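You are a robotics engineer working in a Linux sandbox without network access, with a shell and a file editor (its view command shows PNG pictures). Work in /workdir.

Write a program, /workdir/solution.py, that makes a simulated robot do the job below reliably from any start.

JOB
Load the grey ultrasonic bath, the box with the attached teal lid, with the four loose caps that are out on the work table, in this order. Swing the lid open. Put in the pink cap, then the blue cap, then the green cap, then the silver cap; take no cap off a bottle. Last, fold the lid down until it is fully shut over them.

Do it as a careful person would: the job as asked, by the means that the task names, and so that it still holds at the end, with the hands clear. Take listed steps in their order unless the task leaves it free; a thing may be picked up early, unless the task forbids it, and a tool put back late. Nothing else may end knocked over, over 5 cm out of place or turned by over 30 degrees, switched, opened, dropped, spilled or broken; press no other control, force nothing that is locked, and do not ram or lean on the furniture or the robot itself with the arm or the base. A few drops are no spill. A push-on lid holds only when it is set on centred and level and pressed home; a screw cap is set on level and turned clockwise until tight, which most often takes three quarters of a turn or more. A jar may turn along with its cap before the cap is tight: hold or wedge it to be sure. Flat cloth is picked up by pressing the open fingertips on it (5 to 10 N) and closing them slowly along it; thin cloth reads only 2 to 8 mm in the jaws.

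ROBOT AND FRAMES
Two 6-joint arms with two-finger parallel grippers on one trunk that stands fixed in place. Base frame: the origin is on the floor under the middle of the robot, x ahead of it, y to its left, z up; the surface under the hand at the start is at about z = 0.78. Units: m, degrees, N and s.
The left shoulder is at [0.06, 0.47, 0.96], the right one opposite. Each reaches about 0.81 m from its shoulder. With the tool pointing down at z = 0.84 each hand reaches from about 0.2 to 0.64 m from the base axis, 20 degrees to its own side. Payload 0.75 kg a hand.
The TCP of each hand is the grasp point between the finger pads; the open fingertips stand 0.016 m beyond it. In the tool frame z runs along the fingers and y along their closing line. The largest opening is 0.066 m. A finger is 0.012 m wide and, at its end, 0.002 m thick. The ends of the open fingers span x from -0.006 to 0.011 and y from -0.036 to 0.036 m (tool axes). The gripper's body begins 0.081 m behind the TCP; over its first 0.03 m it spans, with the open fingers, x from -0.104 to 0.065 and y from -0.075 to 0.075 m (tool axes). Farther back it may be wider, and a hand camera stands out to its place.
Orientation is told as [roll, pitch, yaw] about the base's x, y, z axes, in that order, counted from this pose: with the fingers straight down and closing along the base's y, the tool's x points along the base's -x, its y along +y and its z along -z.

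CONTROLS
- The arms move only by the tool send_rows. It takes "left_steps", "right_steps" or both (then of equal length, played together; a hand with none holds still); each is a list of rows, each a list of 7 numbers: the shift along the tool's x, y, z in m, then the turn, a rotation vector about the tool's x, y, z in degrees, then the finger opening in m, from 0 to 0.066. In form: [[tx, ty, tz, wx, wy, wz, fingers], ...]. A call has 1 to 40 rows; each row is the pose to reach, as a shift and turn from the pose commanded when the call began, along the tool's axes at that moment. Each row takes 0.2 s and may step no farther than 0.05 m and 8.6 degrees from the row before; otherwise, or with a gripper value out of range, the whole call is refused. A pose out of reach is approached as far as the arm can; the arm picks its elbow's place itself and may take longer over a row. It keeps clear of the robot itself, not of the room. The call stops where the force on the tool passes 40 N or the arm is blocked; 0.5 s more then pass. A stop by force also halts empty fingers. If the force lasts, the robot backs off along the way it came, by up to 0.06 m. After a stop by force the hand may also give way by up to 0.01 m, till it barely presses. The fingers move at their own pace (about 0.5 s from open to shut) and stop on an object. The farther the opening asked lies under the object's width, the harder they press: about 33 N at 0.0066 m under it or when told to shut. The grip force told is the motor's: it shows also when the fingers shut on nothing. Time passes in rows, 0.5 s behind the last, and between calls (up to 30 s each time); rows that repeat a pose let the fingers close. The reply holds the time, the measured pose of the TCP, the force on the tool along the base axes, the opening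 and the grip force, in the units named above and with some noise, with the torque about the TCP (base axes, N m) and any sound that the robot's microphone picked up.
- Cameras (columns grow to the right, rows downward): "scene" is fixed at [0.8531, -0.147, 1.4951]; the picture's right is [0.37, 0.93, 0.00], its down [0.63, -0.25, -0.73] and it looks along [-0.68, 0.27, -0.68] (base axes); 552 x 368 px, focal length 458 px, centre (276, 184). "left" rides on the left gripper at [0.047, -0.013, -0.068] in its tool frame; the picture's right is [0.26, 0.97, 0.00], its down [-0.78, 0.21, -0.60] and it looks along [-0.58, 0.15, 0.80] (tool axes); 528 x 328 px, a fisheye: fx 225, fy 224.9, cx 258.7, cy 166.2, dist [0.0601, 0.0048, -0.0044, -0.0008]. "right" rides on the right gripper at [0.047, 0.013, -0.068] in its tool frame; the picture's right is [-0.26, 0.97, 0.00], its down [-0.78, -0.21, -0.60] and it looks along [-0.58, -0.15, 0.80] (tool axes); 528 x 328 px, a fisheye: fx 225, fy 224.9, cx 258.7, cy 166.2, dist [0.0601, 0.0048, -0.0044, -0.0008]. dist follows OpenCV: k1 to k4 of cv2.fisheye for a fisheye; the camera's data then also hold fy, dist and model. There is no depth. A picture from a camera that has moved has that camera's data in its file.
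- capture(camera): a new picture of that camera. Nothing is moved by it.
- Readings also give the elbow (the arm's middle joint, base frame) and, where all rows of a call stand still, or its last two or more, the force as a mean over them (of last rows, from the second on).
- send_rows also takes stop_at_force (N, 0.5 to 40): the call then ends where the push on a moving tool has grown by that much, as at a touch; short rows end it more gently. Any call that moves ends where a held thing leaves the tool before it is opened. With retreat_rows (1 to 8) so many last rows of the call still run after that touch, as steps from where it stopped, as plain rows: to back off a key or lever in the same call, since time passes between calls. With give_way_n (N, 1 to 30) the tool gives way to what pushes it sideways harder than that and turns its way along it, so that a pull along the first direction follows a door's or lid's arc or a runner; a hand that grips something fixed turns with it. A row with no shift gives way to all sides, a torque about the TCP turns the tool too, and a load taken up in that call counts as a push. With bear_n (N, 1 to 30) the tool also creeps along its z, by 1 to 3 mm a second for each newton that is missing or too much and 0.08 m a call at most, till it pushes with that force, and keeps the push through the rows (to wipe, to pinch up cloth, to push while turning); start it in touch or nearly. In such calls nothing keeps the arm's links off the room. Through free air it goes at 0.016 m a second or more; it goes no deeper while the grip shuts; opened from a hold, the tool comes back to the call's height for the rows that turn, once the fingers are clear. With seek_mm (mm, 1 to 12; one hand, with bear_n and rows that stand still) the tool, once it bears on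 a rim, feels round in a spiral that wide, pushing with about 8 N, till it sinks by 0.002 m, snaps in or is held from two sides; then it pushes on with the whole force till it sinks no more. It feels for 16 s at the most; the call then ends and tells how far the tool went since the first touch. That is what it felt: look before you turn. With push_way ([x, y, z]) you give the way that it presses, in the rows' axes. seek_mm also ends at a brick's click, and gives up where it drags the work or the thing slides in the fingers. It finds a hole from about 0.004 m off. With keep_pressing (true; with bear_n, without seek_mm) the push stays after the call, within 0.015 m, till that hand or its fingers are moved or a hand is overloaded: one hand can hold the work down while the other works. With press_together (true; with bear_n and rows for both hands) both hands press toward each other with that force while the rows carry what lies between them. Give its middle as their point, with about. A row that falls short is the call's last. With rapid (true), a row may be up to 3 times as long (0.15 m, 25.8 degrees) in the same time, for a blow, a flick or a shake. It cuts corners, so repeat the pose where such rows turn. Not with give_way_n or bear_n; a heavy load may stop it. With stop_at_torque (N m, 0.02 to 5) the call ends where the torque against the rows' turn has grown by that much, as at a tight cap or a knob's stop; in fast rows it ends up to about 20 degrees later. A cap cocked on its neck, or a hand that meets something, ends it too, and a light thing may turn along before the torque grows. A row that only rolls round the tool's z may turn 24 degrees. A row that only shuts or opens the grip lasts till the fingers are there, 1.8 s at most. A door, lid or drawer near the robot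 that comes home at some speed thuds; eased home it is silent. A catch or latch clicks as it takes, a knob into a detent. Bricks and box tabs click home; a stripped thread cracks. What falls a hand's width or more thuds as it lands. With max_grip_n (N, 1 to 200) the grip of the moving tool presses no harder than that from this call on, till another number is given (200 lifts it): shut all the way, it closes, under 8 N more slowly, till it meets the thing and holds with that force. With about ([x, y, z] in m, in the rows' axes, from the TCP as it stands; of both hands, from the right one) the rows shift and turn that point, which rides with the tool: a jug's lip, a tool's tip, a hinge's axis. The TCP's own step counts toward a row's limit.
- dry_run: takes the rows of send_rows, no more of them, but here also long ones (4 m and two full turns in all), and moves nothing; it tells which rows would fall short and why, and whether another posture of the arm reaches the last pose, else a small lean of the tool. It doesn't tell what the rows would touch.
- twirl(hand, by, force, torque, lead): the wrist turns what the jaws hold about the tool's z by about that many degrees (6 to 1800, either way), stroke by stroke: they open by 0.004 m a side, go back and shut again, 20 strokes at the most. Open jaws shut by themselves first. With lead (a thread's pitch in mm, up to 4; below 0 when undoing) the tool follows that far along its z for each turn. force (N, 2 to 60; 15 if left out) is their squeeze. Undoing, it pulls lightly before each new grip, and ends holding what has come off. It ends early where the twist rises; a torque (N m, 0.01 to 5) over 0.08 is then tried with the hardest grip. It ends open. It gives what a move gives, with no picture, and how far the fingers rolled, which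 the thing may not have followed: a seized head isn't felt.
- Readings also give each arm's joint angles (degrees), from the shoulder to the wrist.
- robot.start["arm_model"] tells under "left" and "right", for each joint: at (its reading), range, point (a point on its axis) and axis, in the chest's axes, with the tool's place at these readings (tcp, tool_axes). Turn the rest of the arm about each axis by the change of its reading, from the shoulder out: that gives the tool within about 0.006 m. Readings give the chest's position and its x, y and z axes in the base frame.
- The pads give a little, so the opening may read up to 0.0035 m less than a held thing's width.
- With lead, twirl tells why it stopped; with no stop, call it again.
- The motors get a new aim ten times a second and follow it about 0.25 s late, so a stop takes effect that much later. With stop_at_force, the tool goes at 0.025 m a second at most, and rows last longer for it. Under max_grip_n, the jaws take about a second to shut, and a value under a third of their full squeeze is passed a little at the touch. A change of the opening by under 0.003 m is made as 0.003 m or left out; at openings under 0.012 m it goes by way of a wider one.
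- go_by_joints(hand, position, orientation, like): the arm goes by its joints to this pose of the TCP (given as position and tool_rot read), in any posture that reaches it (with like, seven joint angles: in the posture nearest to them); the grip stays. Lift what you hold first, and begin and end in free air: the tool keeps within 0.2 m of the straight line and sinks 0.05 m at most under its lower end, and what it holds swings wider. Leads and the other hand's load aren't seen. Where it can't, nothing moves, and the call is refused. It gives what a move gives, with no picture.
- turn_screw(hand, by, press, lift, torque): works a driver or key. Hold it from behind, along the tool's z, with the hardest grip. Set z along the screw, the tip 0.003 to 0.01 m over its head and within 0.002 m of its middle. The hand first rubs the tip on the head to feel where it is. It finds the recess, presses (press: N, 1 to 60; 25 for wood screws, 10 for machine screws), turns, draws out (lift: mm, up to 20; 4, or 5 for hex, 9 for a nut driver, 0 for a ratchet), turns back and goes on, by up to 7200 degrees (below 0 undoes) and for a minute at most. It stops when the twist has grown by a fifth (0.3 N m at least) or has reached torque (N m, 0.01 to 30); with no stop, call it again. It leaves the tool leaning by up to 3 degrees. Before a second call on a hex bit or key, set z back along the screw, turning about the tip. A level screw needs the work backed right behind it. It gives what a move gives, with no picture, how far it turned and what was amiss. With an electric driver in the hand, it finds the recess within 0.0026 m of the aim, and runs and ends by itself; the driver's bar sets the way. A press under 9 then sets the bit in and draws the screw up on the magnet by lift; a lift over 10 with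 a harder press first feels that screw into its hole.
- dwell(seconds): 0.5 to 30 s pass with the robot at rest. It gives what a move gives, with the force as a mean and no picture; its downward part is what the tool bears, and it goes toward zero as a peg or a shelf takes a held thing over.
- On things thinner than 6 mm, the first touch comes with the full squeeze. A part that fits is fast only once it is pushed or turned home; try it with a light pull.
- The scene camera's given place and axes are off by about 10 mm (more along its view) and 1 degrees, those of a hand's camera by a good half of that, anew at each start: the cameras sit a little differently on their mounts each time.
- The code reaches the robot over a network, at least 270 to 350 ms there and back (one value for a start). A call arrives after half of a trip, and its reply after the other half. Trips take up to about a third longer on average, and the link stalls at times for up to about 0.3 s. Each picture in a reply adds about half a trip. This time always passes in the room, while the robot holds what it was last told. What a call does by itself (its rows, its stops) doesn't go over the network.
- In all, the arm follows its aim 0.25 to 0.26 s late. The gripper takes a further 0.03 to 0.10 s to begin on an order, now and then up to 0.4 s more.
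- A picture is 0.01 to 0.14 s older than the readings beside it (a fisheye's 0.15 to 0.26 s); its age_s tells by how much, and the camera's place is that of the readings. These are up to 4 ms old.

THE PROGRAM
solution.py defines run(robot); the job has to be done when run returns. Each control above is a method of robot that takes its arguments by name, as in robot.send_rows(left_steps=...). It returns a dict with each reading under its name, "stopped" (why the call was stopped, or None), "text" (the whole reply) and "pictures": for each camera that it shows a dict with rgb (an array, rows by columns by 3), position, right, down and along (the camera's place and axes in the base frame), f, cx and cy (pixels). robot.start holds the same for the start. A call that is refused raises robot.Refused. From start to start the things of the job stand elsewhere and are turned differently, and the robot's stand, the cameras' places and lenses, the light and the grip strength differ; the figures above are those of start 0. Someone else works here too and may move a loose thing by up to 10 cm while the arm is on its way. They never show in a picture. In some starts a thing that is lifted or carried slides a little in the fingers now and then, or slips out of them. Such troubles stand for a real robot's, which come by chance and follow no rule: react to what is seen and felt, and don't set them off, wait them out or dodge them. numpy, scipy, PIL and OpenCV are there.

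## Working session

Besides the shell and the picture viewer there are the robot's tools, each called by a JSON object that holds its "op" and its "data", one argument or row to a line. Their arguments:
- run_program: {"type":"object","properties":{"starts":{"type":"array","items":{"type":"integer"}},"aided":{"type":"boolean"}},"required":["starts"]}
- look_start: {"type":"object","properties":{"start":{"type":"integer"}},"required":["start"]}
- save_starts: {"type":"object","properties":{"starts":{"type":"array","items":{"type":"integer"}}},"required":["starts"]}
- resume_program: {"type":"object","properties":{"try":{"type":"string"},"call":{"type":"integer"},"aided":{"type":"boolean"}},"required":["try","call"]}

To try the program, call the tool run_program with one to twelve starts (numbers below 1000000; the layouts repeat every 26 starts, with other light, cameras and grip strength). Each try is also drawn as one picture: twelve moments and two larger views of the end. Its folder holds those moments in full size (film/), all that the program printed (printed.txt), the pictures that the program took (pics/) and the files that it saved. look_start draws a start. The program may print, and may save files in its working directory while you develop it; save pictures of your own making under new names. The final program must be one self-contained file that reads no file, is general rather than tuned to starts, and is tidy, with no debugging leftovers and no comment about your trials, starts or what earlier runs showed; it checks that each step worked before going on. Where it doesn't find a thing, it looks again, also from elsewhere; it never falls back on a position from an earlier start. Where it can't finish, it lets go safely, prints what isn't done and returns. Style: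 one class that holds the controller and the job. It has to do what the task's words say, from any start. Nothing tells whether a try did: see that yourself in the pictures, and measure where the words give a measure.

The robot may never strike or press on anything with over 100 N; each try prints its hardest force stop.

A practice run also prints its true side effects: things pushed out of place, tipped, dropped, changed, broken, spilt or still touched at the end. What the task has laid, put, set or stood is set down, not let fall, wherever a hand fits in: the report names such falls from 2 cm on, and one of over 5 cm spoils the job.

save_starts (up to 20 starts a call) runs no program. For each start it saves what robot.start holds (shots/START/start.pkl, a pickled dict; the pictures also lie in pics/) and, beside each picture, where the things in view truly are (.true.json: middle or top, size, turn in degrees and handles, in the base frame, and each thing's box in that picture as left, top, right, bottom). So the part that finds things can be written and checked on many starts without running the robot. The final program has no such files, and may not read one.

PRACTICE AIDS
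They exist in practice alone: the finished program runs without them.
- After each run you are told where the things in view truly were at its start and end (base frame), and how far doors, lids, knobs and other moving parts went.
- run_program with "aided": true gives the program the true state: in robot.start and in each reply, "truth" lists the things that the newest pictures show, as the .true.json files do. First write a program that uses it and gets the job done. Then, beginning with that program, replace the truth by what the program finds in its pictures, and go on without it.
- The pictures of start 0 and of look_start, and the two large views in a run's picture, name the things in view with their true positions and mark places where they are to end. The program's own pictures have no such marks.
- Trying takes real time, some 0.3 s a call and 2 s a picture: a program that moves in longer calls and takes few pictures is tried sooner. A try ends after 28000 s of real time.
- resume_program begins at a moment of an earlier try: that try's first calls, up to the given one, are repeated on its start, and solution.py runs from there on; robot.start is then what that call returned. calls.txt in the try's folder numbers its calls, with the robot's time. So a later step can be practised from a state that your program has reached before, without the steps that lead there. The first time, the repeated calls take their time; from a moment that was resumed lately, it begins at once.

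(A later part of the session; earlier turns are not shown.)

View /workdir/v/a.png

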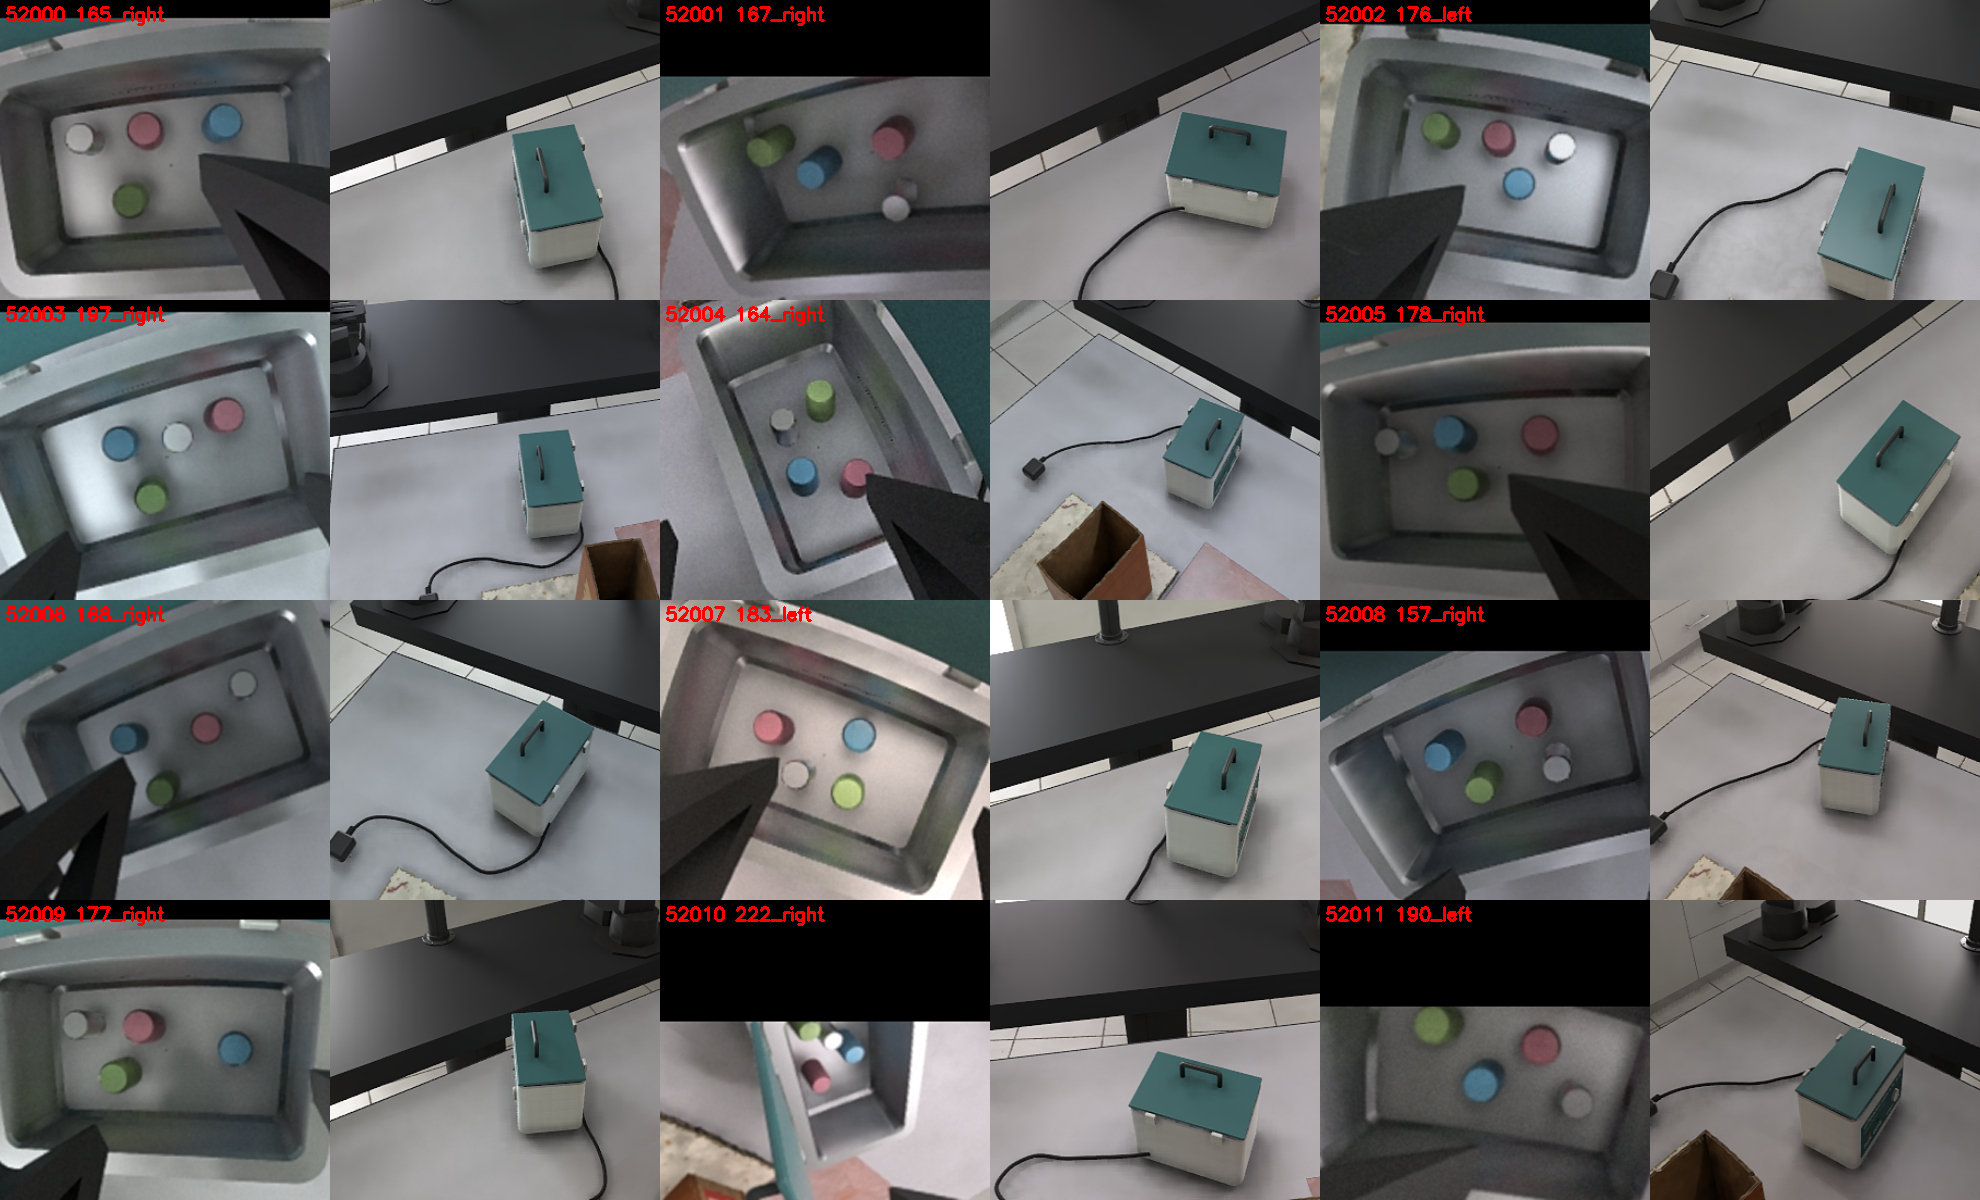

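{"op": "run_program", "data": {
  "starts": [52012,52013,52014,52015,52016,52017,52018,52019,52020,52021,52022,52023]
}}

```text
start 52012: the program ran to its end; ended at 505 s after 177 calls; force stops 0; side effects: none; picture: runs/025_start52012/film.png
truly, at the start (base frame, m): bath lid middle [0.502, 0.024, 0.903], turned to -0.0 degrees (shut 0.0, open 100.0); spray cap middle [0.49, 0.15, 0.794], turned -90.0 degrees; spray cap middle [0.45, -0.15, 0.794], turned -90.0 degrees; spray cap middle [0.41, 0.15, 0.794], turned -90.0 degrees; roll-on cap middle [0.38, -0.15, 0.794], turned -90.0 degrees; ultrasonic bath middle [0.497, 0.023, 0.842], turned 110.0 degrees; ultrasonic bath cord middle [0.491, -0.094, 0.791]; bath start button middle [0.542, 0.084, 0.836], slid to -0.0 (shut 0.0, open 0.003)
truly, at the end (base frame, m): bath lid middle [0.502, 0.024, 0.903], turned to -0.0 degrees (shut 0.0, open 100.0); bath top [0.5, 0.024, 0.835], turned 110.0 degrees
truly, parts that move: bath lid turns from 0 (shut) to 100 (open) degrees: -0 at the start, -0 to 100 on the way, -0 at the end; bath start button slides from 0 (shut) to 3 (open) mm: -0 at the start, -0 to -0 on the way, -0 at the end
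The four caps are in the bath and its lid is shut.

start 52013: the program ran to its end; ended at 442 s after 160 calls; force stops 0; side effects: none; picture: runs/025_start52013/film.png
truly, at the start (base frame, m): bath lid middle [0.455, 0.019, 0.903], turned to -0.0 degrees (shut 0.0, open 100.0); spray cap middle [0.49, 0.15, 0.794], turned -90.0 degrees; spray cap middle [0.45, -0.15, 0.794], turned -90.0 degrees; spray cap middle [0.41, 0.15, 0.794], turned -90.0 degrees; roll-on cap middle [0.38, -0.15, 0.794], turned -90.0 degrees; bath start button middle [0.467, 0.09, 0.836], slid to -0.0 (shut 0.0, open 0.003); ultrasonic bath middle [0.452, 0.016, 0.842], turned 135.0 degrees; ultrasonic bath cord middle [0.469, -0.116, 0.791]
truly, at the end (base frame, m): bath lid middle [0.455, 0.019, 0.903], turned to -0.0 degrees (shut 0.0, open 100.0); bath top [0.454, 0.018, 0.835], turned 135.0 degrees
truly, parts that move: bath lid turns from 0 (shut) to 100 (open) degrees: -0 at the start, -0 to 100 on the way, -0 at the end; bath start button slides from 0 (shut) to 3 (open) mm: -0 at the start, -0 to -0 on the way, -0 at the end
The four caps are in the bath and its lid is shut.

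start 52014: the program ran to its end; ended at 465 s after 170 calls; force stops 0; side effects: none; picture: runs/025_start52014/film.png
truly, at the start (base frame, m): bath lid middle [0.37, -0.049, 0.903], turned to -0.0 degrees (shut 0.0, open 100.0); spray cap middle [0.49, 0.15, 0.794], turned -90.0 degrees; spray cap middle [0.45, -0.15, 0.794], turned -90.0 degrees; spray cap middle [0.41, 0.15, 0.794], turned -90.0 degrees; roll-on cap middle [0.38, -0.15, 0.794], turned -90.0 degrees; ultrasonic bath middle [0.37, -0.044, 0.842], turned -3.0 degrees; ultrasonic bath cord middle [0.547, -0.092, 0.791]
truly, at the end (base frame, m): bath lid middle [0.37, -0.049, 0.903], turned to -0.0 degrees (shut 0.0, open 100.0); bath top [0.37, -0.047, 0.835], turned -3.0 degrees; bath start button middle [0.408, -0.109, 0.836], slid to -0.0 (shut 0.0, open 0.003)
truly, parts that move: bath lid turns from 0 (shut) to 100 (open) degrees: -0 at the start, -0 to 100 on the way, -0 at the end; bath start button slides from 0 (shut) to 3 (open) mm: -0 at the start, -0 to -0 on the way, -0 at the end
The four caps are in the bath and its lid is shut.

start 52015: the program ran to its end; ended at 543 s after 202 calls; force stops 0; side effects: none; picture: runs/025_start52015/film.png
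truly, at the start (base frame, m): bath lid middle [0.506, 0.031, 0.903], turned to -0.0 degrees (shut 0.0, open 100.0); spray cap middle [0.54, 0.15, 0.794], turned -90.0 degrees; spray cap middle [0.5, -0.15, 0.794], turned -90.0 degrees; spray cap middle [0.46, 0.15, 0.794], turned -90.0 degrees; roll-on cap middle [0.43, -0.15, 0.794], turned -90.0 degrees; bath start button middle [0.458, 0.084, 0.836], slid to -0.0 (shut 0.0, open 0.003); ultrasonic bath middle [0.506, 0.026, 0.842], turned -174.0 degrees; ultrasonic bath cord middle [0.518, -0.158, 0.792]
truly, at the end (base frame, m): bath lid middle [0.506, 0.031, 0.903], turned to -0.0 degrees (shut 0.0, open 100.0); spray cap middle [0.493, 0.013, 0.849], turned -98.0 degrees; bath top [0.506, 0.029, 0.835], turned -174.0 degrees; spray cap middle [0.542, 0.016, 0.849], turned 78.0 degrees; spray cap middle [0.52, 0.031, 0.849], turned -70.0 degrees; roll-on cap middle [0.467, 0.01, 0.843], turned -55.0 degrees
truly, parts that move: bath lid turns from 0 (shut) to 100 (open) degrees: -0 at the start, -0 to 100 on the way, -0 at the end; bath start button slides from 0 (shut) to 3 (open) mm: -0 at the start, -0 to -0 on the way, -0 at the end
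The four caps are in the bath and its lid is shut.

start 52016: the program ran to its end; ended at 454 s after 159 calls; force stops 0; side effects: none; picture: runs/025_start52016/film.png
truly, at the start (base frame, m): bath lid middle [0.404, -0.028, 0.903], turned to -0.0 degrees (shut 0.0, open 100.0); spray cap middle [0.49, 0.1, 0.794], turned -90.0 degrees; spray cap middle [0.45, -0.2, 0.794], turned -90.0 degrees; spray cap middle [0.41, 0.1, 0.794], turned -90.0 degrees; roll-on cap middle [0.38, -0.2, 0.794], turned -90.0 degrees; bath start button middle [0.437, -0.091, 0.836], slid to -0.0 (shut 0.0, open 0.003); ultrasonic bath middle [0.404, -0.023, 0.842], turned -8.0 degrees; ultrasonic bath cord middle [0.554, -0.128, 0.791]
truly, at the end (base frame, m): bath lid middle [0.404, -0.028, 0.903], turned to -0.0 degrees (shut 0.0, open 100.0); bath top [0.404, -0.026, 0.835], turned -8.0 degrees
truly, parts that move: bath lid turns from 0 (shut) to 100 (open) degrees: -0 at the start, -0 to 97.6 on the way, -0 at the end; bath start button slides from 0 (shut) to 3 (open) mm: -0 at the start, -0 to -0 on the way, -0 at the end
The four caps are in the bath and its lid is shut.

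start 52017: the program ran to its end; ended at 463 s after 185 calls; force stops 0; side effects: none; picture: runs/025_start52017/film.png
truly, at the start (base frame, m): bath lid middle [0.483, -0.04, 0.903], turned to -0.0 degrees (shut 0.0, open 100.0); spray cap middle [0.49, 0.1, 0.794], turned -90.0 degrees; spray cap middle [0.45, -0.2, 0.794], turned -90.0 degrees; spray cap middle [0.41, 0.1, 0.794], turned -90.0 degrees; roll-on cap middle [0.38, -0.2, 0.794], turned -90.0 degrees; bath start button middle [0.495, -0.11, 0.836], slid to -0.0 (shut 0.0, open 0.003); ultrasonic bath middle [0.485, -0.035, 0.842], turned -26.0 degrees; ultrasonic bath cord middle [0.585, -0.158, 0.791]
truly, at the end (base frame, m): bath lid middle [0.484, -0.038, 0.903], turned to -0.0 degrees (shut 0.0, open 100.0); bath top [0.484, -0.037, 0.835], turned -25.0 degrees
truly, parts that move: bath lid turns from 0 (shut) to 100 (open) degrees: -0 at the start, -0 to 100 on the way, -0 at the end; bath start button slides from 0 (shut) to 3 (open) mm: -0 at the start, -0 to -0 on the way, -0 at the end
The four caps are in the bath and its lid is shut.

start 52018: the program ran to its end; ended at 420 s after 152 calls; force stops 0; side effects: none; picture: runs/025_start52018/film.png
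truly, at the start (base frame, m): bath lid middle [0.449, 0.008, 0.903], turned to -0.0 degrees (shut 0.0, open 100.0); spray cap middle [0.49, 0.15, 0.794], turned -90.0 degrees; spray cap middle [0.448, -0.15, 0.794], turned -90.0 degrees; spray cap middle [0.41, 0.15, 0.794], turned -90.0 degrees; roll-on cap middle [0.38, -0.15, 0.794], turned -90.0 degrees; ultrasonic bath middle [0.453, 0.005, 0.842], turned -121.0 degrees; ultrasonic bath cord middle [0.499, -0.227, 0.794]
truly, at the end (base frame, m): bath lid middle [0.449, 0.008, 0.903], turned to -0.0 degrees (shut 0.0, open 100.0); spray cap middle [0.472, 0.026, 0.849], turned -23.0 degrees; bath top [0.45, 0.007, 0.835], turned -121.0 degrees; spray cap middle [0.455, -0.014, 0.849], turned -143.0 degrees; spray cap middle [0.44, -0.042, 0.849], turned 167.0 degrees; roll-on cap middle [0.435, 0.012, 0.849], turned 162.0 degrees; ultrasonic bath cord middle [0.499, -0.227, 0.794]
truly, parts that move: bath lid turns from 0 (shut) to 100 (open) degrees: -0 at the start, -0 to 100 on the way, -0 at the end; bath start button slides from 0 (shut) to 3 (open) mm: -0 at the start, -0 to -0 on the way, -0 at the end
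The four caps are in the bath and its lid is shut.

start 52019: the program ran to its end; ended at 464 s after 166 calls; force stops 0; side effects: spare mist/cap was dropped, not set down; spray cap was let fall 10 cm into its place; picture: runs/025_start52019/film.png
truly, at the start (base frame, m): bath lid middle [0.394, -0.059, 0.903], turned to -0.0 degrees (shut 0.0, open 100.0); spray cap middle [0.49, 0.1, 0.794], turned -90.0 degrees; spray cap middle [0.45, -0.2, 0.794], turned -90.0 degrees; spray cap middle [0.41, 0.1, 0.794], turned -90.0 degrees; roll-on cap middle [0.38, -0.2, 0.794], turned -90.0 degrees; bath start button middle [0.324, -0.076, 0.836], slid to -0.0 (shut 0.0, open 0.003); ultrasonic bath middle [0.399, -0.061, 0.842], turned -113.0 degrees; ultrasonic bath cord middle [0.479, -0.284, 0.793]
truly, at the end (base frame, m): bath lid middle [0.396, -0.06, 0.903], turned to -0.0 degrees (shut 0.0, open 100.0); spray cap middle [0.409, -0.023, 0.849], turned 92.0 degrees; roll-on cap middle [0.375, -0.076, 0.849], turned -26.0 degrees; ultrasonic bath cord middle [0.479, -0.285, 0.793]; bath start button middle [0.326, -0.075, 0.836], slid to -0.0 (shut 0.0, open 0.003)
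truly, parts that move: bath lid turns from 0 (shut) to 100 (open) degrees: -0 at the start, -0 to 98.7 on the way, -0 at the end; bath start button slides from 0 (shut) to 3 (open) mm: -0 at the start, -0 to -0 on the way, -0 at the end
The four caps are in the bath and its lid is shut.

start 52020: the program ran to its end; ended at 569 s after 204 calls; force stops 0; side effects: none; picture: runs/025_start52020/film.png
truly, at the start (base frame, m): bath lid middle [0.416, 0.094, 0.903], turned to -0.0 degrees (shut 0.0, open 100.0); spray cap middle [0.54, 0.2, 0.794], turned -90.0 degrees; spray cap middle [0.495, -0.1, 0.794], turned -68.0 degrees; spray cap middle [0.46, 0.2, 0.794], turned -90.0 degrees; roll-on cap middle [0.43, -0.1, 0.794], turned -90.0 degrees; bath start button middle [0.374, 0.152, 0.836], slid to -0.0 (shut 0.0, open 0.003); ultrasonic bath middle [0.416, 0.089, 0.842], turned -180.0 degrees; ultrasonic bath cord middle [0.495, -0.087, 0.79]
truly, at the end (base frame, m): bath lid middle [0.416, 0.093, 0.903], turned to -0.0 degrees (shut 0.0, open 100.0); spray cap middle [0.444, 0.077, 0.849], turned -118.0 degrees; bath top [0.416, 0.092, 0.835], turned -180.0 degrees; spray cap middle [0.387, 0.076, 0.849], turned 114.0 degrees; spray cap middle [0.408, 0.102, 0.849], turned 91.0 degrees; roll-on cap middle [0.457, 0.108, 0.849], turned 73.0 degrees; bath start button middle [0.374, 0.152, 0.836], slid to -0.0 (shut 0.0, open 0.003); ultrasonic bath middle [0.416, 0.089, 0.842], turned -180.0 degrees
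truly, parts that move: bath lid turns from 0 (shut) to 100 (open) degrees: -0 at the start, -0 to 100 on the way, -0 at the end; bath start button slides from 0 (shut) to 3 (open) mm: -0 at the start, -0 to -0 on the way, -0 at the end
The four caps are in the bath and its lid is shut.

start 52021: the program ran to its end; ended at 436 s after 164 calls; force stops 0; side effects: none; picture: runs/025_start52021/film.png
truly, at the start (base frame, m): bath lid middle [0.495, -0.028, 0.903], turned to -0.0 degrees (shut 0.0, open 100.0); spray cap middle [0.49, 0.1, 0.794], turned -90.0 degrees; spray cap middle [0.449, -0.2, 0.794], turned -89.0 degrees; spray cap middle [0.41, 0.1, 0.794], turned -90.0 degrees; roll-on cap middle [0.38, -0.2, 0.794], turned -90.0 degrees; bath start button middle [0.425, -0.012, 0.836], slid to -0.0 (shut 0.0, open 0.003); ultrasonic bath middle [0.498, -0.031, 0.842], turned -138.0 degrees; ultrasonic bath cord middle [0.497, -0.264, 0.792]
truly, at the end (base frame, m): bath lid middle [0.495, -0.028, 0.903], turned to -0.0 degrees (shut 0.0, open 100.0); spray cap middle [0.516, -0.032, 0.849], turned -112.0 degrees; bath top [0.496, -0.03, 0.835], turned -139.0 degrees; spray cap middle [0.475, -0.024, 0.849], turned 145.0 degrees; spray cap middle [0.479, -0.063, 0.849], turned -46.0 degrees; roll-on cap middle [0.534, 0.012, 0.849], turned -101.0 degrees; ultrasonic bath cord middle [0.497, -0.264, 0.792]
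truly, parts that move: bath lid turns from 0 (shut) to 100 (open) degrees: -0 at the start, -0 to 100 on the way, -0 at the end; bath start button slides from 0 (shut) to 3 (open) mm: -0 at the start, -0 to -0 on the way, -0 at the end
The four caps are in the bath and its lid is shut.

start 52022: the program ran to its end; ended at 409 s after 160 calls; force stops 0; side effects: none; picture: runs/025_start52022/film.png
truly, at the start (base frame, m): bath lid middle [0.408, -0.045, 0.903], turned to -0.0 degrees (shut 0.0, open 100.0); spray cap middle [0.49, 0.1, 0.794], turned -90.0 degrees; spray cap middle [0.45, -0.2, 0.794], turned -90.0 degrees; spray cap middle [0.41, 0.1, 0.794], turned -90.0 degrees; roll-on cap middle [0.38, -0.2, 0.794], turned -90.0 degrees; bath start button middle [0.373, 0.017, 0.836], slid to -0.0 (shut 0.0, open 0.003); ultrasonic bath middle [0.408, -0.05, 0.842], turned 173.0 degrees; ultrasonic bath cord middle [0.443, -0.212, 0.791]
truly, at the end (base frame, m): bath lid middle [0.408, -0.046, 0.903], turned to -0.0 degrees (shut 0.0, open 100.0); spray cap middle [0.428, -0.063, 0.849], turned -101.0 degrees; bath top [0.408, -0.048, 0.835], turned 173.0 degrees; spray cap middle [0.38, -0.022, 0.849], turned 103.0 degrees; spray cap middle [0.382, -0.062, 0.849], turned -102.0 degrees; ultrasonic bath cord middle [0.443, -0.212, 0.791]
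truly, parts that move: bath lid turns from 0 (shut) to 100 (open) degrees: -0 at the start, -0 to 99 on the way, -0 at the end; bath start button slides from 0 (shut) to 3 (open) mm: -0 at the start, -0 to -0 on the way, -0 at the end
The four caps are in the bath and its lid is shut.

start 52023: the program ran to its end; ended at 492 s after 180 calls; force stops 0; side effects: none; picture: runs/025_start52023/film.png
truly, at the start (base frame, m): bath lid middle [0.435, -0.038, 0.903], turned to -0.0 degrees (shut 0.0, open 100.0); spray cap middle [0.49, 0.15, 0.794], turned -90.0 degrees; spray cap middle [0.45, -0.15, 0.794], turned -90.0 degrees; spray cap middle [0.41, 0.15, 0.794], turned -90.0 degrees; roll-on cap middle [0.38, -0.15, 0.794], turned -90.0 degrees; bath start button middle [0.404, 0.026, 0.836], slid to -0.0 (shut 0.0, open 0.003); ultrasonic bath middle [0.434, -0.043, 0.842], turned 170.0 degrees; ultrasonic bath cord middle [0.468, -0.151, 0.796]
truly, at the end (base frame, m): bath lid middle [0.435, -0.039, 0.903], turned to -0.0 degrees (shut 0.0, open 100.0); spray cap middle [0.444, -0.059, 0.849], turned -120.0 degrees; bath top [0.435, -0.041, 0.835], turned 170.0 degrees; spray cap middle [0.42, -0.026, 0.849], turned 74.0 degrees; spray cap middle [0.395, -0.052, 0.849], turned 147.0 degrees; roll-on cap middle [0.484, -0.063, 0.849], turned -44.0 degrees; ultrasonic bath cord middle [0.467, -0.151, 0.796]
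truly, parts that move: bath lid turns from 0 (shut) to 100 (open) degrees: -0 at the start, -0 to 98 on the way, -0 at the end; bath start button slides from 0 (shut) to 3 (open) mm: -0 at the start, -0 to -0 on the way, -0 at the end
The four caps are in the bath and its lid is shut.
```

```bash
cd /workdir && ls runs/025_start52019; cat runs/025_start52019/printed.txt; cut -c1-220 runs/025_start52019/calls.txt | head -175
```

```text
calls.txt
film
film.png
pics
printed.txt
solution.py
The four caps are in the bath and its lid is shut.
1 2.1 s go_by_joints
2 4.0 s go_by_joints
3 6.8 s send_rows
4 7.2 s capture
5 9.8 s send_rows
6 10.2 s capture
7 13.4 s send_rows
8 13.8 s capture
9 16.4 s send_rows
10 16.8 s capture
11 17.5 s capture
12 18.1 s capture
13 22.9 s send_rows
14 23.3 s capture
15 29.3 s send_rows
16 29.7 s capture
17 36.2 s send_rows
18 41.0 s send_rows
19 41.4 s capture
20 46.2 s send_rows
21 46.6 s capture
22 53.0 s send_rows
23 53.3 s capture
24 61.3 s send_rows
25 66.0 s send_rows
26 66.4 s capture
27 70.4 s send_rows
28 70.8 s capture
29 76.9 s send_rows
30 77.2 s capture
31 87.2 s send_rows
32 87.5 s capture
33 93.5 s send_rows
34 93.8 s capture
35 100.4 s send_rows
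36 106.2 s send_rows
37 108.6 s send_rows
38 108.9 s capture
39 109.8 s capture
40 113.6 s send_rows
41 115.7 s send_rows
42 117.6 s send_rows
43 119.9 s send_rows
44 126.0 s send_rows
45 128.5 s send_rows
46 130.5 s send_rows
47 132.3 s send_rows
48 132.7 s capture
49 140.4 s send_rows
50 142.0 s send_rows
51 142.4 s capture
52 147.0 s send_rows
53 154.9 s send_rows
54 155.3 s capture
55 158.3 s send_rows
56 158.7 s capture
57 161.1 s send_rows
58 163.5 s send_rows
59 165.4 s send_rows
60 173.8 s send_rows
61 181.9 s send_rows
62 182.3 s capture
63 183.1 s capture
64 186.0 s send_rows
65 188.3 s send_rows
66 190.0 s send_rows
67 191.9 s send_rows
68 193.6 s send_rows
69 195.5 s send_rows
70 198.4 s send_rows
71 199.9 s send_rows
72 200.3 s capture
73 207.7 s send_rows
74 214.5 s send_rows
75 214.9 s capture
76 218.0 s send_rows
77 218.3 s capture
78 221.0 s send_rows
79 223.3 s send_rows
80 225.2 s send_rows
81 232.2 s send_rows
82 238.5 s send_rows
83 238.9 s capture
84 239.7 s capture
85 242.6 s send_rows
86 244.7 s send_rows
87 246.4 s send_rows
88 248.3 s send_rows
89 250.3 s send_rows
90 252.6 s send_rows
91 254.0 s send_rows
92 254.4 s capture
93 260.8 s send_rows
94 276.7 s send_rows
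95 277.1 s capture
96 280.1 s send_rows
97 280.5 s capture
98 282.9 s send_rows
99 285.6 s send_rows
100 287.7 s send_rows
101 296.7 s send_rows
102 297.1 s capture
103 297.8 s capture
104 300.4 s send_rows
105 302.5 s send_rows
106 304.4 s send_rows
107 306.4 s send_rows
108 308.6 s send_rows
109 310.2 s send_rows
110 310.6 s capture
111 314.9 s send_rows
112 327.6 s send_rows
113 327.9 s capture
114 330.7 s send_rows
115 331.1 s capture
116 333.5 s send_rows
117 335.8 s send_rows
118 337.8 s send_rows
119 341.6 s send_rows
120 342.0 s capture
121 342.7 s capture
122 345.5 s send_rows
123 347.6 s send_rows
124 349.5 s send_rows
125 351.6 s send_rows
126 354.3 s send_rows
127 355.8 s send_rows
128 356.3 s capture
129 363.1 s send_rows
130 373.4 s send_rows
131 373.8 s capture
132 376.8 s send_rows
133 377.2 s capture
134 379.6 s send_rows
135 381.9 s send_rows
136 384.1 s send_rows
137 392.8 s send_rows
138 393.2 s capture
139 393.8 s capture
140 396.8 s send_rows
141 398.9 s send_rows
142 400.8 s send_rows
143 402.7 s send_rows
144 405.2 s send_rows
145 406.7 s send_rows
146 407.1 s capture
147 413.6 s send_rows
148 420.1 s send_rows
149 421.6 s send_rows
150 421.9 s capture
151 422.6 s capture
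152 426.2 s send_rows
153 428.3 s send_rows
154 430.0 s send_rows
155 431.8 s send_rows
156 433.5 s send_rows
157 435.9 s send_rows
158 443.1 s send_rows
159 451.4 s send_rows
160 453.8 s send_rows
161 455.6 s send_rows
162 456.0 s capture
163 458.2 s send_rows
164 459.7 s send_rows
165 460.0 s capture
166 463.4 s send_rows
```

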